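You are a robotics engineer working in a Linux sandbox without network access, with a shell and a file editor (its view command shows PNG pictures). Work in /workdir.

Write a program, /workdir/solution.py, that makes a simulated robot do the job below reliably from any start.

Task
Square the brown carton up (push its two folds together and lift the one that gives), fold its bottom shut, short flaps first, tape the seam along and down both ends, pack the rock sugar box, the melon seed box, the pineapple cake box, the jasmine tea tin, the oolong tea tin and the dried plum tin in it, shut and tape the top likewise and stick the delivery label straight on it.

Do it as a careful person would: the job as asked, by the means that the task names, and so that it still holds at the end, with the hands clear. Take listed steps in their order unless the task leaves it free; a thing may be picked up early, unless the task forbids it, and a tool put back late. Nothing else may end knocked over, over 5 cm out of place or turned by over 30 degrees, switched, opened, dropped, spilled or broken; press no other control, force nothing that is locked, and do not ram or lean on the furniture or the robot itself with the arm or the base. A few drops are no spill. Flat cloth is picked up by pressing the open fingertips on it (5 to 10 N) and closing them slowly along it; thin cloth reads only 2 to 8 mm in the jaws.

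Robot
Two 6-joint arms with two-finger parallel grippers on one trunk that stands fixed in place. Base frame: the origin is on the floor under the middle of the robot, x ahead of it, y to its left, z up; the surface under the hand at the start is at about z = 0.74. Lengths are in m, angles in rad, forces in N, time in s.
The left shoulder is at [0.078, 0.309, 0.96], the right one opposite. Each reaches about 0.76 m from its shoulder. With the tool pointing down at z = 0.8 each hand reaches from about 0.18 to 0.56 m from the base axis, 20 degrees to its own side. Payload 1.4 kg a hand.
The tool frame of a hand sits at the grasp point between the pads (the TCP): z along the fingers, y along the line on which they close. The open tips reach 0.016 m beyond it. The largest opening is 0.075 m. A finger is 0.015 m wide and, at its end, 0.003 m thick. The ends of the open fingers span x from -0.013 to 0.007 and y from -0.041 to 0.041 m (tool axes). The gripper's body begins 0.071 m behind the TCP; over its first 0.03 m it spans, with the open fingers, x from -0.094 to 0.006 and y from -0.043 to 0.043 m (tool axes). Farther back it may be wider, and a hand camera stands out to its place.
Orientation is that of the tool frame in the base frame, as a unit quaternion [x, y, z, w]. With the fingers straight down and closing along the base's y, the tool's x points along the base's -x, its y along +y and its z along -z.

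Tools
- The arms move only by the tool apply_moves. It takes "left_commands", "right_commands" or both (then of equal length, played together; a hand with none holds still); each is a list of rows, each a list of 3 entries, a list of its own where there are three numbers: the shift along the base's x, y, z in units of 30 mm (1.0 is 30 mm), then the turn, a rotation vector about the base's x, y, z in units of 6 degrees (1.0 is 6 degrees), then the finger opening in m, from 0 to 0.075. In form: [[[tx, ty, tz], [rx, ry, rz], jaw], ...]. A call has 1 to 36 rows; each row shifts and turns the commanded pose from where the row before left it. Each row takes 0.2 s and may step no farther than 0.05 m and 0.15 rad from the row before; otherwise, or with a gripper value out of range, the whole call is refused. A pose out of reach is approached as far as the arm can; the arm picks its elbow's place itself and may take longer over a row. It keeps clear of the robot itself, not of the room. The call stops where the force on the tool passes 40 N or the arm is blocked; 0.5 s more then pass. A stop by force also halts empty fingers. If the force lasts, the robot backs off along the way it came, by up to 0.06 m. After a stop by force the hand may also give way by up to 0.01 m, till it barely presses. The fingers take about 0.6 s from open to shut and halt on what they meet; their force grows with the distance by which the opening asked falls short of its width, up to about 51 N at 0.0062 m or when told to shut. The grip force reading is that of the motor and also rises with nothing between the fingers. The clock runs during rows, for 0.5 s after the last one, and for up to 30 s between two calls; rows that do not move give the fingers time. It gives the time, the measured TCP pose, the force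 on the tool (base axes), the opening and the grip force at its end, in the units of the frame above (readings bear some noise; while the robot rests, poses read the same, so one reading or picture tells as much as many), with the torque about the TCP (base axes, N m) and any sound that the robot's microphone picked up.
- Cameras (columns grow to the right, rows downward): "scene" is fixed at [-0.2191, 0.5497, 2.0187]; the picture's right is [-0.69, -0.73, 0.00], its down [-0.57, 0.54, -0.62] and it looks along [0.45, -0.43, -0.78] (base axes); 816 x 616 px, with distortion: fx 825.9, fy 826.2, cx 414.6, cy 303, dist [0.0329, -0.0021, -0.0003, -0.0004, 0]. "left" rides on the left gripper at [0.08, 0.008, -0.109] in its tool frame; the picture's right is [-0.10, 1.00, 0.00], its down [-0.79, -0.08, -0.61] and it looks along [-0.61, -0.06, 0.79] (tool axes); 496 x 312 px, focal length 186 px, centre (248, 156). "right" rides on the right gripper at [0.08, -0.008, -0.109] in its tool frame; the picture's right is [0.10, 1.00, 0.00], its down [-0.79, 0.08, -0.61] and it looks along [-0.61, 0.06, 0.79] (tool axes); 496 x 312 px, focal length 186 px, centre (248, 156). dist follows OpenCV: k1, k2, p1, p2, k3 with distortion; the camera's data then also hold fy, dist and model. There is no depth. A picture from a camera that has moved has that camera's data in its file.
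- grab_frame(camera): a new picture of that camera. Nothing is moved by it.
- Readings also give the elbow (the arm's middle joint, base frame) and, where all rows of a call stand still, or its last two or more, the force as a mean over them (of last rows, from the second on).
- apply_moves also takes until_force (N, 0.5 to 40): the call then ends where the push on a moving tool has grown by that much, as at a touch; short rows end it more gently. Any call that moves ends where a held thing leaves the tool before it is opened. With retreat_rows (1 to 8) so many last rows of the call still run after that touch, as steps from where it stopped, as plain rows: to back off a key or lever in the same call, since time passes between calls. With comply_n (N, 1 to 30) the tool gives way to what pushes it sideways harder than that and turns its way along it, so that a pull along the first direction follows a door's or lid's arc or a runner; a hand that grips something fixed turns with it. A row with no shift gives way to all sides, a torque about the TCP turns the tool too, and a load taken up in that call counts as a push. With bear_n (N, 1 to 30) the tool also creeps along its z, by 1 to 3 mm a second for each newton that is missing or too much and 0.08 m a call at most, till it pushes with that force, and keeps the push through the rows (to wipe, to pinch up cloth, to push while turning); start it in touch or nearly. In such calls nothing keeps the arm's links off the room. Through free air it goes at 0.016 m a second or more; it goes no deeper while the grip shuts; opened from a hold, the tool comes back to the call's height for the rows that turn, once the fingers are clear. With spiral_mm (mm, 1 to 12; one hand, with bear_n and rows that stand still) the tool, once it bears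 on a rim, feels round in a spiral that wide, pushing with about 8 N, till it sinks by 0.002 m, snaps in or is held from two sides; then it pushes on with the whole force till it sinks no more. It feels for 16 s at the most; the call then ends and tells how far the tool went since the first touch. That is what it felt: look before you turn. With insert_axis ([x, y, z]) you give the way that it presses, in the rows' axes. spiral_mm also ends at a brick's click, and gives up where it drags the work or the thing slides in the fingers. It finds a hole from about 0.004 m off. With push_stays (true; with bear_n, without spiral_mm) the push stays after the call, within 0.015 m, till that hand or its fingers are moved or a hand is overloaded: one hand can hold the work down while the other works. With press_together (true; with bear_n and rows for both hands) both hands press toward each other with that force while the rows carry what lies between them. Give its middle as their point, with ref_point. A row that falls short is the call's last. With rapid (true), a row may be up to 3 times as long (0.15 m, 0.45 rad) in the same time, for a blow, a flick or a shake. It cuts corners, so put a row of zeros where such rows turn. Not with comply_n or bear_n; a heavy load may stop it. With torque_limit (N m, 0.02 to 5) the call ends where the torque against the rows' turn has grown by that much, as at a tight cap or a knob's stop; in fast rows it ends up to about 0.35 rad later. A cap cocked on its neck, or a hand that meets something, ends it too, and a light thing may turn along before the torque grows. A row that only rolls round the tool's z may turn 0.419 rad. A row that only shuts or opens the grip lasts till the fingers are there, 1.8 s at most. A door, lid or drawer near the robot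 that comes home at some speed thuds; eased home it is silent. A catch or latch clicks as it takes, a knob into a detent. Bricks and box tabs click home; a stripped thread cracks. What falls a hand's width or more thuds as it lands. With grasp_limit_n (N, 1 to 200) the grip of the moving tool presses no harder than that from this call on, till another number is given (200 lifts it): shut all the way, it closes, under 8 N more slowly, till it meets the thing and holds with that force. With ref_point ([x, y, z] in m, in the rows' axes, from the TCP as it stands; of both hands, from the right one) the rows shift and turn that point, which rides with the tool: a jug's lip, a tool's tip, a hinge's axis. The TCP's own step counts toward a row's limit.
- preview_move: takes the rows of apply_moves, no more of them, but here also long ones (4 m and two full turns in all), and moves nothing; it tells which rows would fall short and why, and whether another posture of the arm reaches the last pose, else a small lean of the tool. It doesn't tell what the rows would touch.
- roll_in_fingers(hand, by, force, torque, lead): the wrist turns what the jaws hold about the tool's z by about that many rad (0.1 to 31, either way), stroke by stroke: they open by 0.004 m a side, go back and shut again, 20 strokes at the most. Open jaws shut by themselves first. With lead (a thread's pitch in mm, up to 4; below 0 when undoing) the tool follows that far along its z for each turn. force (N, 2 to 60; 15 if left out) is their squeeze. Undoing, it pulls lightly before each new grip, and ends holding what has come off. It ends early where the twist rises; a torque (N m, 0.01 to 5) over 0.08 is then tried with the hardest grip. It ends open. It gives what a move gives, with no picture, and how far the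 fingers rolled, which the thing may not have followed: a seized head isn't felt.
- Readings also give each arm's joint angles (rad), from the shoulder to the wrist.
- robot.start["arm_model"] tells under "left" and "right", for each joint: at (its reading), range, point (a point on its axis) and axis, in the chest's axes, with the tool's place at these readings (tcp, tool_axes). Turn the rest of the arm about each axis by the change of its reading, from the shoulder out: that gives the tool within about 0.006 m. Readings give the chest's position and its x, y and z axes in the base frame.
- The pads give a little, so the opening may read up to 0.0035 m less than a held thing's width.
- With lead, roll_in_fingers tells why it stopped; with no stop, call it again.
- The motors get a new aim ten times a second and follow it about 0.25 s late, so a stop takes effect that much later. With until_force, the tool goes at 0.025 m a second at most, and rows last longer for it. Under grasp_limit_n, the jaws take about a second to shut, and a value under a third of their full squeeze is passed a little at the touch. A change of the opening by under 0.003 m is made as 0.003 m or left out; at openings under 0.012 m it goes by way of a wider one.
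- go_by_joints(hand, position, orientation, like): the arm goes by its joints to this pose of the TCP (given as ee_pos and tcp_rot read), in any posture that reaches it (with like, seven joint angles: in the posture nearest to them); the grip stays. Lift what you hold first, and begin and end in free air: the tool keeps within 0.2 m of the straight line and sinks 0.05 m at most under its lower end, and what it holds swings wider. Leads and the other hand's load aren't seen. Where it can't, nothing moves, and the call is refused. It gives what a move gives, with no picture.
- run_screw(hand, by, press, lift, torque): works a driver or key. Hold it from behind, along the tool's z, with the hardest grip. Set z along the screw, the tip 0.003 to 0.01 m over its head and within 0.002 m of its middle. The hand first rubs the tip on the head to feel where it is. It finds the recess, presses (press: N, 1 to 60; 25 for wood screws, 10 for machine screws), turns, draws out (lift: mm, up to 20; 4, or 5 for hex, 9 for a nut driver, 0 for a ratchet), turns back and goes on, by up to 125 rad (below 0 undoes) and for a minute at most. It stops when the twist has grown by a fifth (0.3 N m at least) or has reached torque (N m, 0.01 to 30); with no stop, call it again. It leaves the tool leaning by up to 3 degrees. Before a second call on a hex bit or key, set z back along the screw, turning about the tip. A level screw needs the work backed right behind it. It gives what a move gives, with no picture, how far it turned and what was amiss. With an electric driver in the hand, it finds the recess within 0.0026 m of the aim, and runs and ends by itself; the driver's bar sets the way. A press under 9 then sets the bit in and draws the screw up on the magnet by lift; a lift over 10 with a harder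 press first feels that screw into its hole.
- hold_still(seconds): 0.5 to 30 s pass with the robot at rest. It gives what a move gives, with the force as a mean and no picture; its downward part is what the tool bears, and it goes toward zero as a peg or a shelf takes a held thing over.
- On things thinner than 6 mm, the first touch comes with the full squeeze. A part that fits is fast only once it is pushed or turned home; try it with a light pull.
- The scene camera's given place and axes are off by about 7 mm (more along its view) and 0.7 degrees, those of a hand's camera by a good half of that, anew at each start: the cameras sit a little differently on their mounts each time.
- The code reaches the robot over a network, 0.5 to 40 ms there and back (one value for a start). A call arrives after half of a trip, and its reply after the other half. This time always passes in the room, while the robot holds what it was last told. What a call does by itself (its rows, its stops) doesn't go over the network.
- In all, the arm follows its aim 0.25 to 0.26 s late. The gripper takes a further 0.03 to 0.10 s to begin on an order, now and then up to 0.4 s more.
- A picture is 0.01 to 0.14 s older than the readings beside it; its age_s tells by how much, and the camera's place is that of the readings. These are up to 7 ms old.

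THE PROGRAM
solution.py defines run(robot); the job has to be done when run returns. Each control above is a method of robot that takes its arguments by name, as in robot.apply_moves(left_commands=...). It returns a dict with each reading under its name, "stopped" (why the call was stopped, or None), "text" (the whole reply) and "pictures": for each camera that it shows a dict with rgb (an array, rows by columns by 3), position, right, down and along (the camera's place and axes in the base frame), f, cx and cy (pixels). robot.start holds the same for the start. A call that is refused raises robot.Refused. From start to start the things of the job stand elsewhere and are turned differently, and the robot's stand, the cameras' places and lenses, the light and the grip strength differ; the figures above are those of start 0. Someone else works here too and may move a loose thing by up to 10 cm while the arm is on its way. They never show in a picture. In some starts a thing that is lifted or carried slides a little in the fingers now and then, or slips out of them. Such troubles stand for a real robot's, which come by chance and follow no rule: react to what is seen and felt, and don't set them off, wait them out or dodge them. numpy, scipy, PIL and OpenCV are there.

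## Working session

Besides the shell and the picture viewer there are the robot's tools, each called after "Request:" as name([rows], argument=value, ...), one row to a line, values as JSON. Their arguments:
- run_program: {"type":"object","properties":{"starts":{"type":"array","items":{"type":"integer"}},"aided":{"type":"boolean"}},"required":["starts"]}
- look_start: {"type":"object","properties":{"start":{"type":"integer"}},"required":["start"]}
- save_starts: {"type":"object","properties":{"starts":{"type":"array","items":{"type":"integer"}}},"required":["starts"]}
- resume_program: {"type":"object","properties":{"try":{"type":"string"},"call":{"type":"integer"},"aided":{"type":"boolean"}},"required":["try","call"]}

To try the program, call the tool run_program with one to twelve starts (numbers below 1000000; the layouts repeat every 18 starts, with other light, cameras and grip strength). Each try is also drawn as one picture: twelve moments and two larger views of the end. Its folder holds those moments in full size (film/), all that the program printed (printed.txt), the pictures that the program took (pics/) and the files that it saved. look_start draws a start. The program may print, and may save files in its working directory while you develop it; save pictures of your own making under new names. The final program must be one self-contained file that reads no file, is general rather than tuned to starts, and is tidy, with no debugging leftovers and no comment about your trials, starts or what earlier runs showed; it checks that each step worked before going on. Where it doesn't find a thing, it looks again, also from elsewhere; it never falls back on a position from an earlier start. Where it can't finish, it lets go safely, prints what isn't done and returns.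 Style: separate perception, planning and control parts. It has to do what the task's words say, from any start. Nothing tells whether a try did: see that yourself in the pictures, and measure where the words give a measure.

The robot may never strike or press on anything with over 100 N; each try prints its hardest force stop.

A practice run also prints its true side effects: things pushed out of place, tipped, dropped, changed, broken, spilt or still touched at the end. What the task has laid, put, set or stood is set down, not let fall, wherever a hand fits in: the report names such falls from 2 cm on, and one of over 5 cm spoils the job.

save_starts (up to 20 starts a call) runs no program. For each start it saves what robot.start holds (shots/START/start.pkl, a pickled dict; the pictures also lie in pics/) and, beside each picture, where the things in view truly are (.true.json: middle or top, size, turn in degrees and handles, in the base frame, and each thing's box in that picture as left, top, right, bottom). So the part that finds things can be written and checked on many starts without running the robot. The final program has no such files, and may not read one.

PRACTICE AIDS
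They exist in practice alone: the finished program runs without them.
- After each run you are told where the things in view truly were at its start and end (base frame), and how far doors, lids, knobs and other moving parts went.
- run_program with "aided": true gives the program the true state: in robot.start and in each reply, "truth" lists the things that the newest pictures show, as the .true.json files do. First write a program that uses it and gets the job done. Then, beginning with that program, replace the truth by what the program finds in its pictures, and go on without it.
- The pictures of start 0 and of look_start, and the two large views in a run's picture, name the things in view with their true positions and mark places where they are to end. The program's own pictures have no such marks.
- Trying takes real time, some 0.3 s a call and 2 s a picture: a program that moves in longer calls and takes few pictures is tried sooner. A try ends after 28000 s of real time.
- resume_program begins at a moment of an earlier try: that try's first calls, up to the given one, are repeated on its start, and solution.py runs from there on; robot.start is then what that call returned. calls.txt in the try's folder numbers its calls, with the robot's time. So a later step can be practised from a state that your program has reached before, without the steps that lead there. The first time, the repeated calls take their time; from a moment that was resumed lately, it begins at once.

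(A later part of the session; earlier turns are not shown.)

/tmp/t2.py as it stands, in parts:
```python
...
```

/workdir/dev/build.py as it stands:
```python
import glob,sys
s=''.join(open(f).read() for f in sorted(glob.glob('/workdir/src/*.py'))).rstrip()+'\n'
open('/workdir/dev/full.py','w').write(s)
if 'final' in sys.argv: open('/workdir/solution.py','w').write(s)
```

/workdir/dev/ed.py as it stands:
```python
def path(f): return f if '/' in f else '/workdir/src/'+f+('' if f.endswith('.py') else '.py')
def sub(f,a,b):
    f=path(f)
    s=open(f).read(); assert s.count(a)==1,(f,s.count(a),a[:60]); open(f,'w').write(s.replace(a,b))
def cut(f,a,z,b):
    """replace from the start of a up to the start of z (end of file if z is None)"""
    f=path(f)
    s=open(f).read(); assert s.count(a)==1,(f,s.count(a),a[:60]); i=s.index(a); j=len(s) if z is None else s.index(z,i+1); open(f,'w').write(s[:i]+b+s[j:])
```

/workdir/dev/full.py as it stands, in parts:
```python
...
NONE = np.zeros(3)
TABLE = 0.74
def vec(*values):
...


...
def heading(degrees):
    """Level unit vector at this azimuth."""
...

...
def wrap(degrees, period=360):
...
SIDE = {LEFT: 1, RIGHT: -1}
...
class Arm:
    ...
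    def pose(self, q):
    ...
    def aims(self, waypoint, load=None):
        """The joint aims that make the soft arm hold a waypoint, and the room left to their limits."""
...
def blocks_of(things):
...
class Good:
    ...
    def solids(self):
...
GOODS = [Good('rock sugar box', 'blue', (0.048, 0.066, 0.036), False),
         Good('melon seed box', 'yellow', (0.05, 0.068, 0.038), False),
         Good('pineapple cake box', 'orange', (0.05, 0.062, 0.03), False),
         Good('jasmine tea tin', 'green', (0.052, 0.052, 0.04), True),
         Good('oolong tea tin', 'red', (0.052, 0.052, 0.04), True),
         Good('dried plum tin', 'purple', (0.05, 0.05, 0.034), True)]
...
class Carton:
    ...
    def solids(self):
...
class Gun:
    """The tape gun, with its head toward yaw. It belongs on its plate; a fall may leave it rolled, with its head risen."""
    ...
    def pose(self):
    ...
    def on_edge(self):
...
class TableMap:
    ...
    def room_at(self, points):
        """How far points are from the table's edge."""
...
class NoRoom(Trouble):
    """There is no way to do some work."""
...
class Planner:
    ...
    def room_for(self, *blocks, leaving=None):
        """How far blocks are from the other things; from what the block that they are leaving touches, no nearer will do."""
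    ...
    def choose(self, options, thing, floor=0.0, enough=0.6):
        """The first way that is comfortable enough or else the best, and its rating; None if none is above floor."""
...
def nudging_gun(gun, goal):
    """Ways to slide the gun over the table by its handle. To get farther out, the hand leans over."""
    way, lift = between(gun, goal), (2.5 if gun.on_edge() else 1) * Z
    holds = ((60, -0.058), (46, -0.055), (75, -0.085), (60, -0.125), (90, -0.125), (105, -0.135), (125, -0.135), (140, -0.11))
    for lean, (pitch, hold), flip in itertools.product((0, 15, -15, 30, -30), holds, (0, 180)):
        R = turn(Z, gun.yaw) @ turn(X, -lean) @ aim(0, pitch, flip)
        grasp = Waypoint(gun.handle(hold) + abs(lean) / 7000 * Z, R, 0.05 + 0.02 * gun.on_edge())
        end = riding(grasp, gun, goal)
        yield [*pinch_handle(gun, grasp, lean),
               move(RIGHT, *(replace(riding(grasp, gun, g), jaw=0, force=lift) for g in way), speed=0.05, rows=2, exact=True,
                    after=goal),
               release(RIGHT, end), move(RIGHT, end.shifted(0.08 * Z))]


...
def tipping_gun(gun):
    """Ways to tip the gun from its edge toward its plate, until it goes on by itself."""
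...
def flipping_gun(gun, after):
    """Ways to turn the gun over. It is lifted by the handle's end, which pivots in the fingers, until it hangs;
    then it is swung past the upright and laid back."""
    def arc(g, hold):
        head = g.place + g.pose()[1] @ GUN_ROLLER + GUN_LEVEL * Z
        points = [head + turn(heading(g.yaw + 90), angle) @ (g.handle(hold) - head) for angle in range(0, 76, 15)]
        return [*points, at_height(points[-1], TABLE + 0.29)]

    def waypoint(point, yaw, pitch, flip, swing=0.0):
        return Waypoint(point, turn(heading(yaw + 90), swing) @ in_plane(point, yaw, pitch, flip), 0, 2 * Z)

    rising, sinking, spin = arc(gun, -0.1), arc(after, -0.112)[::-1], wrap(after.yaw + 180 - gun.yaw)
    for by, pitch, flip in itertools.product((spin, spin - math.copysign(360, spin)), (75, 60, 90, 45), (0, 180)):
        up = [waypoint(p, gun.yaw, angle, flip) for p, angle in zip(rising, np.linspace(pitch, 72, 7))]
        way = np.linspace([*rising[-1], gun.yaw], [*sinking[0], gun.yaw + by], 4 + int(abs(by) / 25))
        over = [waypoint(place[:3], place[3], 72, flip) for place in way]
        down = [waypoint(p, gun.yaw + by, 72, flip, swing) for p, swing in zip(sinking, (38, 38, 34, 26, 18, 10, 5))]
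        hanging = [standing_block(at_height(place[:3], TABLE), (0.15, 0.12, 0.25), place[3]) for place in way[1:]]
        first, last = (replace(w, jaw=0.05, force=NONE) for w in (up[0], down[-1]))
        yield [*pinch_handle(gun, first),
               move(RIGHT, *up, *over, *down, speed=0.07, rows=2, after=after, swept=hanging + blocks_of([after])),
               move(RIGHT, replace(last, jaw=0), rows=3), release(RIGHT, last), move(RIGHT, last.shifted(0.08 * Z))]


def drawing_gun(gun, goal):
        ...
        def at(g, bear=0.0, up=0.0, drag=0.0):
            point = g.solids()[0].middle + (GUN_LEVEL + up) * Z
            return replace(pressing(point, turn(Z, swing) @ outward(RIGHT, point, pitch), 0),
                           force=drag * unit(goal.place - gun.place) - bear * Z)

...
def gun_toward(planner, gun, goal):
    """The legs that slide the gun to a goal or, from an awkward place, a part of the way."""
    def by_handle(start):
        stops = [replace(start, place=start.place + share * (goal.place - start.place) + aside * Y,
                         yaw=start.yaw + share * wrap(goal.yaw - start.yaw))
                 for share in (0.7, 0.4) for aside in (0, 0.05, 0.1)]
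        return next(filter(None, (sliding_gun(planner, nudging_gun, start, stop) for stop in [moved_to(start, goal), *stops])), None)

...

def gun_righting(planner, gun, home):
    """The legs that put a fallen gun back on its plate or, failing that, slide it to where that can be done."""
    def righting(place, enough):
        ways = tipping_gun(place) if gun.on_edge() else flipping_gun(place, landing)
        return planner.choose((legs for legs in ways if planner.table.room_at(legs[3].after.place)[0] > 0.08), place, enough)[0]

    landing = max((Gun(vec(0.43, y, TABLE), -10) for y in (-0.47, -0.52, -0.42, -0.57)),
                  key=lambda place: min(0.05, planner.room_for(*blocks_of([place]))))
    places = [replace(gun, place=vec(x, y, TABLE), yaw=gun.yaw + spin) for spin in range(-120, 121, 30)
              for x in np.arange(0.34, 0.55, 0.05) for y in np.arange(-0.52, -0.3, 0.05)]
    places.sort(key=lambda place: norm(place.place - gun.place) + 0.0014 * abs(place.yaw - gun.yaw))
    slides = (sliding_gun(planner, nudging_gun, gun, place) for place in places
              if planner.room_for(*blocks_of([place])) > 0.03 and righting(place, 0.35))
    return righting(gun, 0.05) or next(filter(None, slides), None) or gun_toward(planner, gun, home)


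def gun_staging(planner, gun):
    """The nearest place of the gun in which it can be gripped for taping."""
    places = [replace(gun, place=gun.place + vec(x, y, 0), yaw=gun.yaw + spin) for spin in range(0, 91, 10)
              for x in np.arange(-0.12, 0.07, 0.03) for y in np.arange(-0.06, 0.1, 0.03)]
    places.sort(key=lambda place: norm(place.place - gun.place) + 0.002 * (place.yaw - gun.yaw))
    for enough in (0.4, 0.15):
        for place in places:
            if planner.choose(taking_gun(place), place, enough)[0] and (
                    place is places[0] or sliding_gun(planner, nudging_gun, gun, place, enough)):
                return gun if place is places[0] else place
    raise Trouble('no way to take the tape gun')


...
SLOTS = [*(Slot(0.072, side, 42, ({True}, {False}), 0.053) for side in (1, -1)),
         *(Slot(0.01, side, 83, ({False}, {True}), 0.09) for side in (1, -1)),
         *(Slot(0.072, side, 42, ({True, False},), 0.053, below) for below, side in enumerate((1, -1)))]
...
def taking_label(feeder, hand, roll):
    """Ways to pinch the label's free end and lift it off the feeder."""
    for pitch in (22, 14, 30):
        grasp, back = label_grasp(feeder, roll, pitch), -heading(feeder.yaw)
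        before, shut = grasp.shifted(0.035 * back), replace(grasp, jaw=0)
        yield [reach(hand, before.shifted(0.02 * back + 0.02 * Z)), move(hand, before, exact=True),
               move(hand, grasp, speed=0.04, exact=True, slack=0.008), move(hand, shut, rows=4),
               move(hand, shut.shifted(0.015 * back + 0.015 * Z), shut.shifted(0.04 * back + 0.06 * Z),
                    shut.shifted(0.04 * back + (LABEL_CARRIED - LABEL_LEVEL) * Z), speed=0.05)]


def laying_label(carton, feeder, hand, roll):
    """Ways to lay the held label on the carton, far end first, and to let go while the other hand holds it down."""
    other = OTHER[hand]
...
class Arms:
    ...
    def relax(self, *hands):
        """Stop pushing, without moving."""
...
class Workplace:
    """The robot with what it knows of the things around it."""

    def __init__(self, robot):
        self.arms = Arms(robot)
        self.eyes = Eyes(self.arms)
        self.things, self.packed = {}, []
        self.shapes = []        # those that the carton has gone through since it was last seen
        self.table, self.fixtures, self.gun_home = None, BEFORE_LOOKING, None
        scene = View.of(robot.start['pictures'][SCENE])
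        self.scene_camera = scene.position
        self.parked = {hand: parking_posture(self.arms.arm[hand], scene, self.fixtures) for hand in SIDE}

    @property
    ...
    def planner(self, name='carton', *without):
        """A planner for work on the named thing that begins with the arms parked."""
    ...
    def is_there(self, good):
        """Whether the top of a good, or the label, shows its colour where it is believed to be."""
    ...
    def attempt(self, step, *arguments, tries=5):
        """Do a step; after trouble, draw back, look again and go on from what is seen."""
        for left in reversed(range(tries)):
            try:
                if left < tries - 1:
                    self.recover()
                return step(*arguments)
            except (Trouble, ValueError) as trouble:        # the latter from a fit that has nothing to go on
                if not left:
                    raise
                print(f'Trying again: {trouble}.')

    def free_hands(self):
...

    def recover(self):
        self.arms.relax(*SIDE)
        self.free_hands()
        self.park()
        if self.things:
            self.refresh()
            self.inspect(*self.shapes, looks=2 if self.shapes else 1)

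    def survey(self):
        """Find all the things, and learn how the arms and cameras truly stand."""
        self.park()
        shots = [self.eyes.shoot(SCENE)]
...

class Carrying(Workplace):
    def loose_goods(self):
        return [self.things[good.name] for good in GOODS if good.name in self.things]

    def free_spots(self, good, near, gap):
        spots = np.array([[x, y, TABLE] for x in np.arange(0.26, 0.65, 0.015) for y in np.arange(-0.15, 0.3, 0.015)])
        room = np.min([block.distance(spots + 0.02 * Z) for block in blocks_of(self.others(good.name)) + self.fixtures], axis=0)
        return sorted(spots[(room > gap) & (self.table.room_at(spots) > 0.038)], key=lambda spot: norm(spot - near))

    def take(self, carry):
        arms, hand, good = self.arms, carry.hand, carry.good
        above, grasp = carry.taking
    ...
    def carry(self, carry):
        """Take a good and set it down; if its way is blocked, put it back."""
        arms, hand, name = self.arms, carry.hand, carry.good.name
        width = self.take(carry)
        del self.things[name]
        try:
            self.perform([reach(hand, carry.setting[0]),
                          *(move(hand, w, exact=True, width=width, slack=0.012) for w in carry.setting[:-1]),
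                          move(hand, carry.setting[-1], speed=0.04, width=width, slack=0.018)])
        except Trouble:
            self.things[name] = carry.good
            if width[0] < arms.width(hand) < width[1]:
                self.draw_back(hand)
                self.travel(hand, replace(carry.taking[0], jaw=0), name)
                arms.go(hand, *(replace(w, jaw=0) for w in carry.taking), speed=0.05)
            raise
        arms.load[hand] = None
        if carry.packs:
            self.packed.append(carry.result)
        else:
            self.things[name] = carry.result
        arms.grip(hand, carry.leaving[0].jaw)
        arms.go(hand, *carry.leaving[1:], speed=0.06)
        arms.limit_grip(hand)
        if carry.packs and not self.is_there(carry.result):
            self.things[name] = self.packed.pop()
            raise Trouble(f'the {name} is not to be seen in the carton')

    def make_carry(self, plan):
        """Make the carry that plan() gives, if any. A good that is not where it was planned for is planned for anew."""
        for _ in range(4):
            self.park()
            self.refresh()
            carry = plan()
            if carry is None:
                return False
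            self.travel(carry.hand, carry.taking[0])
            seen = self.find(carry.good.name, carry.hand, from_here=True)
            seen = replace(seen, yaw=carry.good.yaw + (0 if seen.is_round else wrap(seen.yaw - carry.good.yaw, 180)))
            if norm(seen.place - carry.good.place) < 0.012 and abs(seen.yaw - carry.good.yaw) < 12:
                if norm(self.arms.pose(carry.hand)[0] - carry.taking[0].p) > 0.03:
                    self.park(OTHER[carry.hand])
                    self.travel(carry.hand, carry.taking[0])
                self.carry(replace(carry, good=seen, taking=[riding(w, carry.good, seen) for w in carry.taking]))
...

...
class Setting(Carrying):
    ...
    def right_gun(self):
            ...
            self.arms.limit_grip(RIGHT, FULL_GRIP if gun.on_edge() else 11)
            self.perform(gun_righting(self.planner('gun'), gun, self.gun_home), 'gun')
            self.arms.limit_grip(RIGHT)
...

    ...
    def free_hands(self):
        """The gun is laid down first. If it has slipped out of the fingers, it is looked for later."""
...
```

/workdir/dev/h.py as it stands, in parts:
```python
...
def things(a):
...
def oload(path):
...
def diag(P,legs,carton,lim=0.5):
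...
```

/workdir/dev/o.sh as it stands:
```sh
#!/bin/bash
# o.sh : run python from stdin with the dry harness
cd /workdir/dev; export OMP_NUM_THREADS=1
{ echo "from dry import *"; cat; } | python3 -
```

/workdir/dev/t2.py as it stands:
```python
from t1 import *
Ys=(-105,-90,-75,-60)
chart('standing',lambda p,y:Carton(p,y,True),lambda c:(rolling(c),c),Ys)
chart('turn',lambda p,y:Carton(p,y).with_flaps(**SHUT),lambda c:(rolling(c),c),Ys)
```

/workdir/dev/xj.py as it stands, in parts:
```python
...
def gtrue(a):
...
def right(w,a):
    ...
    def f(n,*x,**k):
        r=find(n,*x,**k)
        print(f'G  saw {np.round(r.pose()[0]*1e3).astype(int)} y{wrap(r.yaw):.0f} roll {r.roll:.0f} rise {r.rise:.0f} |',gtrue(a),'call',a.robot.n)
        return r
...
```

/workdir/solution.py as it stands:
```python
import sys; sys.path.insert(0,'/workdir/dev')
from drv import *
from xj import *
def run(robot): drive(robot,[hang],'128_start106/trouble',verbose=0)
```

```bash
kill -- -$(cat /tmp/bash_jobs.1000/4c9fb590c598/pid); cd /workdir; dev/o.sh <<'E'
w=dry(oload('128_start106/trouble')); P=w.planner('gun')
g=Gun(vec(0.42,-0.47,TABLE),150,180,4); after=Gun(vec(0.43,-0.47,TABLE),-10)
for legs in list(flipping_gun(g,after))[:2]:
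    print([round(P.arms[RIGHT].aims(x,None)[1]/0.3,1) for l in legs for x in l.chains[RIGHT]], P.room_for(*legs[3].swept))
    print([tuple(np.round(x.p,2)) for x in legs[3].chains[RIGHT]][5:14])
    diag(P,legs,g)
E
```

```text
[np.float64(-3.5), np.float64(-3.5), np.float64(-3.5), np.float64(-3.5), np.float64(-3.5), np.float64(-3.5), np.float64(-3.5), np.float64(-3.5), np.float64(-3.4), np.float64(-3.4), np.float64(-3.4), np.float64(-3.4), np.float64(-3.0), np.float64(-2.6), np.float64(-2.9), np.float64(-2.9), np.float64(-2.6), np.float64(-2.3), np.float64(-2.0), np.float64(-1.8), np.float64(-1.7), np.float64(-1.7), np.float64(-1.7), np.float64(-1.7)] 0.12500317487545756
[(np.float64(0.36), np.float64(-0.46), np.float64(1.01)), (np.float64(0.36), np.float64(-0.46), np.float64(1.03)), (np.float64(0.36), np.float64(-0.46), np.float64(1.03)), (np.float64(0.41), np.float64(-0.47), np.float64(1.03)), (np.float64(0.45), np.float64(-0.49), np.float64(1.03)), (np.float64(0.5), np.float64(-0.5), np.float64(1.03)), (np.float64(0.5), np.float64(-0.5), np.float64(1.03)), (np.float64(0.5), np.float64(-0.5), np.float64(1.01)), (np.float64(0.44), np.float64(-0.49), np.float64(0.99))]
 leg 0 rightq -3.52 #0 q [ -28.   35.   96.   35.   89. -178.] aim [ -28.   35.   96.   35.   89. -178.]
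 leg 1 rightq -3.52 #0 q [ -28.   44.  101.   20.   89. -178.] aim [ -28.   44.  101.   20.   89. -178.]
 leg 1 rightc 0.45 #0 block 6 [ 0.37 -0.46  0.8 ] ball 22/44
 leg 2 rightq -3.52 #0 q [ -28.   44.  101.   20.   89. -178.] aim [ -28.   44.  101.   20.   89. -178.]
 leg 2 rightc 0.45 #0 block 6 [ 0.37 -0.46  0.8 ] ball 22/44
 leg 3 rightq -3.52 #0 q [ -28.   44.  101.   20.   89. -178.] aim [ -28.   44.  101.   19.   89. -178.]
 leg 4 rightq -1.74 #0 q [-44.  16. 154.  -8.  77. 148.] aim [-44.  16. 154.  -8.  77. 148.]
 leg 5 rightq -1.74 #0 q [-44.  16. 154.  -8.  77. 148.] aim [-44.  16. 154.  -8.  77. 148.]
 leg 6 rightq -1.74 #0 q [-44.  -4. 147.  19.  77. 148.] aim [-44.  -4. 147.  19.  77. 148.]
[1.3, 1.8, 1.8, 1.8, 1.6, 1.6, np.float64(1.6), np.float64(1.4), np.float64(1.2), np.float64(1.0), np.float64(1.0), np.float64(0.8), np.float64(0.2), -1.0, np.float64(3.7), np.float64(3.7), np.float64(3.6), np.float64(3.2), np.float64(2.8), np.float64(2.4), np.float64(2.3), np.float64(2.3), np.float64(2.3), np.float64(2.7)] 0.12500317487545756
[(np.float64(0.36), np.float64(-0.46), np.float64(1.01)), (np.float64(0.36), np.float64(-0.46), np.float64(1.03)), (np.float64(0.36), np.float64(-0.46), np.float64(1.03)), (np.float64(0.41), np.float64(-0.47), np.float64(1.03)), (np.float64(0.45), np.float64(-0.49), np.float64(1.03)), (np.float64(0.5), np.float64(-0.5), np.float64(1.03)), (np.float64(0.5), np.float64(-0.5), np.float64(1.03)), (np.float64(0.5), np.float64(-0.5), np.float64(1.01)), (np.float64(0.44), np.float64(-0.49), np.float64(0.99))]
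 leg 3 rightq -0.95 #10 q [-25.  54.  14.  95.  84. -14.] aim [-25.  54.  14.  94.  84. -14.]
```

```bash
cd /workdir/dev; python3 - <<'E'
from ed import *
sub('f3_tape',"[*sinking[0], gun.yaw + by], 4","[*sinking[0] - 0.06 * heading(after.yaw), gun.yaw + by], 4")
sub('f3_tape',"Gun(vec(0.43, y, TABLE), -10)","Gun(vec(0.42, y, TABLE), -10)")
E
python3 build.py; cd ..; timeout 200 dev/o.sh < /tmp/t2.py; cd dev; OMP_NUM_THREADS=1 timeout 120 python3 gr.py 100 112 v
```

```text
102 carton [ 0.44 -0.13] -46 home [ 0.6  -0.47] 2 no way to move the tape gun 12s
104 carton [ 0.39 -0.12] -42 home [ 0.36 -0.55] 3 (0.44,-0.37,143,r180,n6,1s) (0.42,-0.47,-10,r0,n7,1s) (0.36,-0.55,3,r0,n6,1s) 1s
103 carton [ 0.44 -0.13] -45 home [ 0.45 -0.6 ] -14 (0.48,-0.48,126,r180,n5,17s) (0.44,-0.47,126,r180,n6,18s) (0.42,-0.47,-10,r0,n7,18s) (0.45,-0.60,-14,r0,n6,18s) 18s
106 carton [ 0.43 -0.13] -41 home [ 0.48 -0.62] 0 (0.48,-0.48,123,r180,n5,15s) (0.42,-0.47,-10,r0,n7,15s) (0.48,-0.62,-0,r0,n6,15s) 15s
105 carton [ 0.37 -0.09] -50 home [ 0.5  -0.61] -21 (0.52,-0.48,114,r180,n5,19s) (0.51,-0.53,60,r180,n6,37s) (0.50,-0.61,-21,r180,n6,54s) (0.50,-0.61,-21,r180,n6,70s) (0.50,-0.61,-21,r180,n6,87s) (0.50,-0.61,-21,r180,n6,104s) the tape gun does not lie on its plate 104s
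101 .59,-.46,103/180/4 ok 3 .44,-.47,133/180 .42,-.47,-10/0 .49,-.65,13/0 3s
102 .40,-.39,117/180/4 ok 2 .42,-.47,-10/0 .46,-.66,-16/0 0s
103 .44,-.51,-114/180/4 ok 3 .44,-.47,-174/180 .42,-.47,-10/0 .49,-.65,13/0 3s
100 .56,-.39,-76/180/4 FAIL the tape gun does not lie on its plate 6 .56,-.44,-76/180 .55,-.52,25/180 .55,-.52,25/180 .55,-.52,25/180 .55,-.52,25/180 .55,-.52,25/180 88s
105 .48,-.45,-106/180/4 ok 3 .44,-.42,-166/180 .42,-.47,-10/0 .49,-.62,29/0 4s
104 .56,-.36,-102/180/4 FAIL the tape gun does not lie on its plate 6 .50,-.56,4/180 .50,-.56,4/180 .50,-.56,4/180 .50,-.56,4/180 .50,-.56,4/180 .50,-.56,4/180 98s
```

```bash
cd /workdir/dev; python3 - <<'E'
from ed import *
cut('f3_tape','def gun_righting(','def gun_staging','''def gun_righting(planner, gun):
    """The legs that put a fallen gun back on its plate or, failing that, slide it toward where that can be done."""
    def roomiest(lying, x, yaw):
        return max((replace(lying, place=vec(x, y, TABLE), yaw=yaw) for y in (-0.47, -0.52, -0.42, -0.57)),
                   key=lambda place: min(0.05, planner.room_for(*blocks_of([place]))))

    def righting(place, enough):
        ways = tipping_gun(place) if gun.on_edge() else (legs for end in landings for legs in flipping_gun(place, end))
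        return planner.choose((legs for legs in ways if planner.table.room_at(legs[3].after.place)[0] > 0.08),
                              place, enough, max(enough, 0.4))[0]

    landings = [roomiest(Gun(NONE, 0), 0.42, yaw) for yaw in (-10, -60, 40, -110)]
    sites = [roomiest(gun, 0.42, yaw) for yaw in sorted(range(-180, 180, 30), key=lambda yaw: abs(wrap(yaw - gun.yaw)))]
    legs = righting(gun, 0.05)
    for site in sites:
        with contextlib.suppress(NoRoom):
            legs = legs or righting(site, 0.3) and gun_toward(planner, gun, site)
    if not legs:
        raise NoRoom('no way to right the tape gun')
    return legs


''')
sub('i_setup',"gun_righting(self.planner('gun'), gun, self.gun_home)","gun_righting(self.planner('gun'), gun)")
sub('f3_tape','''    holds = ((60, -0.058), (46, -0.055), (75, -0.085), (60, -0.125), (90, -0.125), (105, -0.135), (125, -0.135), (140, -0.11))
''','''    holds = ((60, -0.058), (46, -0.055), (75, -0.085), (60, -0.125), (90, -0.125), (105, -0.135), (125, -0.135), (140, -0.11))
''')
E
python3 build.py; cd ..; timeout 100 dev/o.sh < /tmp/t2.py; cd dev; OMP_NUM_THREADS=1 timeout 100 python3 gr.py 100 116 v
```

```text
103 carton [ 0.44 -0.13] -45 home [ 0.45 -0.6 ] -14 (0.52,-0.44,126,r180,n5,1s) (0.42,-0.47,120,r180,n6,1s) (0.42,-0.47,-10,r0,n7,2s) (0.45,-0.60,-14,r0,n6,2s) 2s
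104 carton [ 0.39 -0.12] -42 home [ 0.36 -0.55] 3 (0.42,-0.47,120,r180,n6,1s) (0.42,-0.47,-10,r0,n7,1s) (0.36,-0.55,3,r0,n6,1s) 1s
105 carton [ 0.37 -0.09] -50 home [ 0.5  -0.61] -21 (0.52,-0.44,114,r180,n5,1s) (0.42,-0.47,120,r180,n6,2s) (0.42,-0.47,-10,r0,n7,3s) (0.50,-0.61,-21,r0,n6,3s) 3s
102 carton [ 0.44 -0.13] -46 home [ 0.6  -0.47] 2 (0.44,-0.36,161,r-91,n5,1s) (0.43,-0.44,174,r-91,n6,2s) (0.43,-0.36,155,r0,n6,2s) no way to move the tape gun 7s
106 carton [ 0.43 -0.13] -41 home [ 0.48 -0.62] 0 (0.52,-0.44,123,r180,n5,1s) (0.42,-0.47,120,r180,n6,2s) (0.42,-0.47,-10,r0,n7,3s) (0.48,-0.62,-0,r0,n6,3s) 3s
101 .59,-.46,103/180/4 ok 3 .42,-.47,120/180 .42,-.47,-10/0 .49,-.65,13/0 1s
102 .40,-.39,117/180/4 ok 2 .42,-.47,-10/0 .46,-.66,-16/0 1s
103 .44,-.51,-114/180/4 ok 3 .42,-.47,-180/180 .42,-.47,-10/0 .49,-.65,13/0 2s
100 .56,-.39,-76/180/4 ok 5 .56,-.44,-76/180 .50,-.45,-118/180 .42,-.47,-180/180 .42,-.47,-10/0 .55,-.52,25/0 13s
104 .56,-.36,-102/180/4 ok 5 .48,-.44,-102/180 .46,-.45,-133/180 .42,-.47,-180/180 .42,-.47,-10/0 .50,-.56,4/0 10s
105 .48,-.45,-106/180/4 ok 3 .42,-.47,-180/180 .42,-.47,-10/0 .49,-.62,29/0 2s
106 .44,-.52,-64/180/4 FAIL no way to right the tape gun 0 4s
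107 .52,-.43,1/180/4 ok 4 .45,-.46,84/180 .42,-.47,120/180 .42,-.47,-10/0 .52,-.69,25/0 5s
108 .57,-.38,-138/180/4 ok 4 .48,-.36,-138/180 .42,-.47,-180/180 .42,-.47,-10/0 .55,-.52,25/0 4s
110 .58,-.42,77/180/4 ok 3 .42,-.47,120/180 .42,-.47,-10/0 .46,-.66,-16/0 1s
109 .44,-.39,-110/180/4 ok 4 .44,-.44,-110/180 .43,-.36,-159/180 .42,-.47,-10/0 .49,-.65,13/0 6s
112 .39,-.31,108/180/4 ok 3 .42,-.47,120/180 .42,-.47,-10/0 .50,-.56,4/0 1s
111 .40,-.53,2/180/4 ok 4 .41,-.44,85/180 .42,-.47,120/180 .42,-.47,-10/0 .49,-.65,13/0 4s
113 .38,-.53,-128/180/4 ok 3 .42,-.47,-180/180 .42,-.47,-10/0 .49,-.62,29/0 2s
114 .53,-.53,-24/180/4 FAIL no way to right the tape gun 0 5s
115 .53,-.39,16/180/4 ok 4 .45,-.45,89/180 .42,-.47,120/180 .42,-.47,-10/0 .52,-.69,25/0 4s
```

```bash
cd /workdir/dev; python3 - <<'E'
from ed import *
sub('f3_tape',"for share in (0.7, 0.4) for aside in (0, 0.05, 0.1)]","for share in (0.7, 0.4, 0.2) for aside in (0, 0.05, 0.1, -0.06)]")
sub('f3_tape',"point = g.solids()[0].middle + (GUN_LEVEL + up) * Z","point = g.solids()[0].middle + ((0.054 if g.on_edge() else GUN_LEVEL) + up) * Z")
sub('/workdir/dev/xj.py',"        print(f'G  saw {np.round(r.pose()[0]*1e3).astype(int)} y{wrap(r.yaw):.0f} roll {r.roll:.0f} rise {r.rise:.0f} |',gtrue(a)","        if n=='gun': print(f'G  saw {np.round(r.pose()[0]*1e3).astype(int)} y{wrap(r.yaw):.0f} roll {r.roll:.0f} rise {r.rise:.0f} |',gtrue(a)")
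E
cd ..; dev/go.sh "[right],'128_start106/trouble',verbose=0" "from xj import *"; (timeout 100 dev/o.sh < /tmp/t2.py > /tmp/t2.out; cd dev;  OMP_NUM_THREADS=1 timeout 200 python3 gr.py 0 28 >> /tmp/t2.out) &
```

```text
(no output)
```

Request:
resume_program(try="128_start106", call=593, aided=true)

```text
start 106: the program ran to its end; ended at 2056 s after 68 calls; force stops 0; side effects: none; picture: runs/132_start106/film.png
truly, at the start (base frame, m): brown carton middle [0.444, -0.236, 0.742], turned -83.0 degrees; rock sugar box middle [0.477, 0.015, 0.758], turned 127.0 degrees; brown carton inside top [0.4, -0.241, 0.818], turned -83.0 degrees; melon seed box middle [0.41, -0.072, 0.759], turned -105.0 degrees; pineapple cake box middle [0.575, 0.01, 0.755], turned 156.0 degrees; jasmine tea tin middle [0.295, -0.06, 0.76], turned -51.0 degrees; oolong tea tin middle [0.276, 0.056, 0.76], turned -64.0 degrees; dried plum tin middle [0.65, -0.099, 0.757], turned -105.0 degrees; delivery label middle [0.628, -0.212, 0.815], turned -98.0 degrees; brown carton front bottom flap middle [0.356, -0.246, 0.742], turned to 0.0 degrees (shut 90.0, open 0.0); brown carton left bottom flap middle [0.356, -0.211, 0.748], turned to 0.0 degrees (shut 90.0, open 0.0); brown carton back bottom flap middle [0.373, -0.395, 0.751], turned to 0.0 degrees (shut 90.0, open 0.0); brown carton left wall middle [0.44, -0.201, 0.748], turned to 2.0 degrees (shut 90.0, open 0.0); brown carton back wall middle [0.462, -0.384, 0.751], turned to 178.0 degrees (shut 90.0, open 0.0); brown carton front top flap middle [0.533, -0.225, 0.742], turned to 0.0 degrees (shut 90.0, open 0.0); brown carton left top flap middle [0.525, -0.191, 0.748], turned to 0.0 degrees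 (shut 90.0, open 0.0)
truly, at the end (base frame, m): brown carton middle [0.389, -0.188, 0.866], turned -41.0 degrees; rock sugar box middle [0.546, 0.123, 0.758], turned -180.0 degrees; brown carton inside top [0.439, -0.13, 0.911], turned -41.0 degrees; melon seed box middle [0.322, 0.121, 0.759], turned -150.0 degrees; pineapple cake box middle [0.575, 0.01, 0.755], turned 156.0 degrees; jasmine tea tin middle [0.396, 0.119, 0.76], turned -97.0 degrees; oolong tea tin middle [0.471, 0.122, 0.76], turned -15.0 degrees; dried plum tin middle [0.65, -0.099, 0.757], turned -105.0 degrees; delivery label middle [0.628, -0.212, 0.815], turned -98.0 degrees; long post middle [0.419, -0.871, 0.827], turned 90.0 degrees; copper valve needle middle [0.369, -0.919, 0.805], turned 90.0 degrees; long post middle [0.469, -0.871, 0.827], turned 90.0 degrees; red tape gun middle [0.485, -0.619, 0.769], turned 1.0 degrees; short post middle [0.419, -0.919, 0.791], turned 90.0 degrees; post block middle [0.444, -0.895, 0.755], turned -90.0 degrees; long post middle [0.519, -0.871, 0.827], turned 90.0 degrees
truly, parts that move: brown carton front bottom flap turns from 90 (shut) to 0 (open) degrees: 0 at the start, 0 to 45.7 on the way, 45.7 at the end; brown carton left bottom flap turns from 90 (shut) to 0 (open) degrees: 0 at the start, 0 to 94.1 on the way, 94.1 at the end; brown carton back bottom flap turns from 90 (shut) to 0 (open) degrees: 0 at the start, 0 to 45.6 on the way, 45.6 at the end; brown carton left wall turns from 90 (shut) to 0 (open) degrees: 2 at the start, 2 to 2 on the way, 2 at the end; brown carton back wall turns from 90 (shut) to 0 (open) degrees: 178 at the start, 90.1 to 178 on the way, 90.1 at the end; brown carton front top flap turns from 90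 (shut) to 0 (open) degrees: 0 at the start, 0 to 0.2 on the way, 0.2 at the end; brown carton left top flap turns from 90 (shut) to 0 (open) degrees: 0 at the start, 0 to 0 on the way, 0 at the end; brown carton back top flap turns from 90 (shut) to 0 (open) degrees: 0.8 at the start, 0.8 to 0.8 on the way, 0.8 at the end
G  saw [ 580 -484  766] y126 roll 180 rise 4 | true [ 580 -484  767] y123 t176 hz0.761 call 596
G plan 5 [ 0.52 -0.44] 126 180
G  saw [ 518 -439  766] y127 roll 180 rise 4 | true [ 522 -438  767] y126 t176 hz0.761 call 610
G plan 6 [ 0.42 -0.47] 120 180
G  saw [ 442 -459  766] y110 roll 180 rise 4 | true [ 446 -456  767] y110 t176 hz0.761 call 629
G plan 7 [ 0.42 -0.47] -10 0.0
G  saw [ 417 -480  769] y-11 roll 0 rise 0 | true [ 422 -480  769] y-10 t0 hz0.769 call 648
G plan 6 [ 0.477 -0.621] 0 0
G  saw [ 480 -619  769] y0 roll 0 rise 0 | true [ 485 -619  769] y1 t0 hz0.769 call 661
right  call 661 cpu 31 [ 389 -188  866] y-41 t90 sh90 B 94 86 46 46 T 0 2 0 1
DONE recovered at []
```

```bash
cd /workdir; cat /tmp/t2.out | cut -c1-170; cat src/j_pack.py src/k_job.py; head -30 src/a_geometry.py
```

```text
103 carton [ 0.44 -0.13] -45 home [ 0.45 -0.6 ] -14 (0.52,-0.44,126,r180,n5,1s) (0.42,-0.47,120,r180,n6,1s) (0.42,-0.47,-10,r0,n7,2s) (0.45,-0.60,-14,r0,n6,2s) 2s
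104 carton [ 0.39 -0.12] -42 home [ 0.36 -0.55] 3 (0.42,-0.47,120,r180,n6,0s) (0.42,-0.47,-10,r0,n7,1s) (0.36,-0.55,3,r0,n6,1s) 1s
102 carton [ 0.44 -0.13] -46 home [ 0.6  -0.47] 2 (0.44,-0.36,161,r-91,n5,2s) (0.43,-0.44,174,r-91,n6,2s) (0.43,-0.36,155,r0,n6,2s) (0.47,-0.38,125,r0,n6,3s) (0.40,-0.40,
105 carton [ 0.37 -0.09] -50 home [ 0.5  -0.61] -21 (0.52,-0.44,114,r180,n5,1s) (0.42,-0.47,120,r180,n6,2s) (0.42,-0.47,-10,r0,n7,3s) (0.50,-0.61,-21,r0,n6,3s) 3s
106 carton [ 0.43 -0.13] -41 home [ 0.48 -0.62] 0 (0.52,-0.44,123,r180,n5,1s) (0.42,-0.47,120,r180,n6,2s) (0.42,-0.47,-10,r0,n7,2s) (0.48,-0.62,-0,r0,n6,2s) 2s
0 .51,-.49,-165/180/4 ok 3 1s
2 .42,-.48,113/90/6 ok 2 0s
3 .38,-.50,108/-90/21 ok 3 1s
1 .56,-.45,18/180/4 ok 4 4s
5 .55,-.32,6/-90/-50 ok 2 0s
6 .49,-.47,-47/0/0 ok 1 0s
7 .41,-.48,134/180/4 ok 2 0s
8 .47,-.46,-141/180/4 ok 3 1s
9 .57,-.49,37/90/6 ok 2 0s
10 .59,-.51,118/-90/21 ok 5 2s
11 .39,-.42,37/-90/-50 ok 3 1s
12 .42,-.28,-112/-90/-50 ok 3 0s
4 .59,-.42,171/-90/-50 ok 5 10s
13 .42,-.56,161/0/0 ok 3 4s
14 .56,-.46,73/180/4 ok 3 2s
16 .50,-.44,-146/90/6 ok 4 2s
17 .56,-.53,21/-90/21 ok 3 0s
15 .37,-.40,-127/180/4 ok 4 4s
18 .46,-.35,-79/-90/-50 ok 3 1s
20 .43,-.43,-136/0/0 ok 2 1s
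21 .55,-.39,76/180/4 ok 4 2s
22 .45,-.52,-148/180/4 ok 3 1s
23 .53,-.37,-134/90/6 ok 5 4s
24 .44,-.45,27/-90/21 ok 3 0s
19 .37,-.48,79/-90/-50 ok 5 10s
25 .40,-.58,-102/-90/-50 ok 3 0s
27 .53,-.48,-136/0/0 ok 2 0s
26 .48,-.50,-156/-90/-50 ok 3 2s
# ======================================================================================
# The job: packing
# ======================================================================================

class Packing(Setting):
    def place_for_packing(self):
        def work(carton):
            return [(entering(carton, slot, FLOOR + 0.04 * (slot.below is not None)), carton) for slot in SLOTS]

        self.make_room(work, (vec(0.41, -0.19, TABLE), -12, 24), 0.3)

    def next_carry(self):
        """The next good's way into its slot or, if none has one, to a spot from where it has."""
        slot = SLOTS[len(self.packed)]
        level = FLOOR if slot.below is None else FLOOR + self.packed[slot.below].size[2]
        planner = PackingPlanner(self.space, self.carton, slot, level)
        goods = self.loose_goods()
        for kinds in slot.kinds:
            fitting = [good for good in goods if good.is_round in kinds and good.size[2] < slot.room]
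            carry = max(map(planner.direct, fitting), key=lambda pair: pair[1], default=[None])[0] or next(
                filter(None, (planner.by_way_of(good, self.free_spots(good, vec(0.38, 0, TABLE), 0.06)) for good in fitting)), None)
            if carry:
                return carry
        raise Trouble('no way to pack the ' + ' or the '.join(good.name for good in goods))

    def pack(self):
        self.attempt(self.place_for_packing)
        for _ in range(4 * len(GOODS)):
            if len(self.packed) < len(GOODS):
                self.attempt(self.make_carry, self.next_carry)
        if len(self.packed) < len(GOODS):
            raise Trouble('the goods are not all packed')
        self.attempt(self.inspect)


# ======================================================================================
# The job: the label, and the whole
# ======================================================================================

class Job(Packing):
    def label_planner(self):
        """A planner that keeps the carton off the label, but lets the fingers come near it."""
        planner, feeder = self.planner(), self.things['feeder']
        planner.blocks = blocks_of([*self.others('carton', 'feeder'), replace(feeder, loaded=False)]) + self.fixtures
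        return planner

    def place_for_label(self):
        """Put the carton where the label can be laid on it; returns the hand and its roll that take the label there."""
        feeder = self.things['feeder']
        for least, hand, roll in itertools.product((0.25, 0.0), (RIGHT, LEFT), (-90, 90)):
            def work(carton):
                return [(taking_label(feeder, hand, roll), carton), (laying_label(carton, feeder, hand, roll), carton)]

            if self.planner('feeder', 'carton').choose(taking_label(feeder, hand, roll), feeder, least + 0.05)[0]:
                with contextlib.suppress(NoRoom):
                    self.make_room(work, (vec(0.39, -0.1 - 0.12 * SIDE[hand], TABLE), -90 + 28 * SIDE[hand], 28), 0.5,
                                   self.label_planner, least)
                    return hand, roll
        raise Trouble('no way to bring the label to the carton')

    def lay_label(self):
        self.find('feeder', RIGHT)
        self.park()
        hand, roll = self.place_for_label()
        feeder = self.find('feeder', hand)
        self.park()
        taking, laying = (self.label_planner().choose(ways, self.carton, -0.2)[0] for ways in (
            taking_label(feeder, hand, roll), laying_label(self.carton, feeder, hand, roll)))
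        if taking is None or laying is None:
            raise Trouble('no way to lay the label')
        self.perform(taking[:3])
        with contextlib.suppress(Trouble):
            self.arms.grip(hand, 0)
        self.things['feeder'] = replace(feeder, loaded=False)
        self.persist(taking[3:] + laying[:1])
        if (colour_share(self.eyes.look(SCENE), feeder.label().top_spots(), 'white', self.others()) or 0) > 0.7:
            raise Trouble('the label is still on the feeder')
        self.persist(laying[1:])

    def persist(self, legs):
        """A label can't be put down anywhere else, so a leg that goes wrong is begun again."""
        for leg in legs:
            try:
                self.perform([leg])
            except Trouble:
                self.arms.relax(*leg.chains)
                self.perform([replace(leg, speed=leg.speed / 2, slack=0.04)])

    def see_label(self):
        views = []
        for view in self.views_of(self.carton.tape_spots()[0][0]):
            views.append(view)
            label = find_label(self.carton, views)
            if label is not None:
                return label
        raise Trouble('the label is not to be seen on the carton')

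    def stick_label(self):
        feeder = self.things['feeder']
        if feeder.loaded or self.is_there(feeder.label()):
            self.things['feeder'] = replace(feeder, loaded=True)
            self.lay_label()
        self.manoeuvre(smoothing(self.see_label()), 'rub the label down')
        carton = self.inspect()
        label = self.see_label()
        over = np.abs((label.solids()[0].block().corners() - carton.place) @ carton.axes()).max(axis=0)
        if abs(wrap(label.yaw - carton.yaw, 180)) > 8 or over[0] > HALF_LENGTH + 0.005 or over[1] > HALF_WIDTH + 0.005:
            print('The label does not lie quite straight on the top.')

    def let_go(self):
        """Lay down what is held, draw both hands back and park them, as far as that can be done."""
        for step in (self.free_hands, self.free_hands, *(functools.partial(self.park, hand) for hand in SIDE)):
            with contextlib.suppress(Trouble):
                step()


def run(robot):
    job = Job(robot)
    steps = [('find the things', job.survey),
             ('square the carton up', job.square_up),
             ('stand it bottom up', job.stand_up),
             ('fold the short bottom flaps', job.fold_short_flaps),
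             ('shut and tape the bottom', job.tape),
             ('turn the carton over', job.turn_over),
             ('pack the goods', job.pack),
             ('fold the short top flaps', job.fold_short_flaps),
             ('shut and tape the top', job.tape),
             ('put the tape gun back', job.put_gun_home),
             ('stick the label on', job.stick_label)]
    try:
        while steps:
            job.attempt(steps[0][1])
            del steps[0]
    except Exception as trouble:
        print(f'Stopped: {trouble}. Not done: ' + ', '.join(what for what, _ in steps) + '.')
    job.let_go()
"""Set up a carton, tape its bottom, pack six goods, tape its top and label it.

The file has five parts: geometry, models (arm and things), perception, planning and control,
followed by the steps of the job. Lengths are in metres, forces in newtons and angles in degrees,
except joint angles and rotation vectors, which are in radians.
"""
import contextlib
import functools
import itertools
import math
from dataclasses import dataclass, field, replace

import cv2
import numpy as np
from scipy.sparse.csgraph import dijkstra
from scipy.spatial.transform import Rotation

# ======================================================================================
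# Geometry
# ======================================================================================

X, Y, Z = np.eye(3)
NONE = np.zeros(3)
TABLE = 0.74


def vec(*values):
    return np.array(values, float)
```

```bash
cd /workdir/dev; python3 - <<'E'
from ed import *
sub('h_work',"""                if not left:
                    raise
""","""                self.troubles += (str(trouble),)
                if not left or self.troubles.count(str(trouble)) > 6:
                    raise
""")
sub('h_work','''around it."""

    def __init__''','''around it."""

    troubles = ()

    def __init__''')
sub('h_work2',"""class Carrying(Workplace):
""","""class Carrying(Workplace):
    cut_short = None        # a carry into the carton that went wrong

""")
sub('h_work2',"""            self.things[name] = carry.good
            if width""","""            self.things[name], self.cut_short = carry.good, carry if carry.packs else None
            if width""")
sub('h_work2','''    def make_carry(self, plan):''','''    def recover(self):
        """A good that slipped out on its way down into the carton may stand in its slot."""
        self.arms.relax(*SIDE)
        self.free_hands()
        carry, self.cut_short = self.cut_short, None
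        if carry and self.is_there(carry.result):
            del self.things[carry.good.name]
            self.packed.append(carry.result)
        super().recover()

    def make_carry(self, plan):''')
sub('j_pack','''        slot = SLOTS[len(self.packed)]
''','''        if len(self.packed) == len(GOODS):
            return None
        slot = SLOTS[len(self.packed)]
''')
E
python3 build.py final; cd ..; python3 -c "import solution"
```

```text
(no output)
```

```bash
cd /workdir/dev; python3 - <<'E'
from ed import *
sub('h_work2',"""            self.things[name], self.cut_short = carry.good, carry if carry.packs else None
            if width""","""            self.things[name] = carry.good
            if width""")
sub('h_work2',"""speed=0.05)
            raise
""","""speed=0.05)
            elif carry.packs:
                self.cut_short = carry
            raise
""")
sub('h_work2',"a carry into the carton that went wrong","a carry into the carton in which the good slipped out")
sub('h_work2','''        """A good that slipped out on its way down into the carton may stand in its slot."""
        self.arms.relax(*SIDE)
        self.free_hands()
        carry, self.cut_short = self.cut_short, None
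        if carry and self.is_there(carry.result):
            del self.things[carry.good.name]
            self.packed.append(carry.result)
        super().recover()
''','''        """A good that slipped out and is not found on the table may stand in its slot."""
        super().recover()
        carry, self.cut_short = self.cut_short, None
        if carry and self.things[carry.good.name] is carry.good and self.is_there(carry.result):
            del self.things[carry.good.name]
            self.packed.append(carry.result)
''')
E
python3 build.py final; cd ..; python3 -c "import solution"; cp solution.py dev/final_a.py
```

```text
(no output)
```

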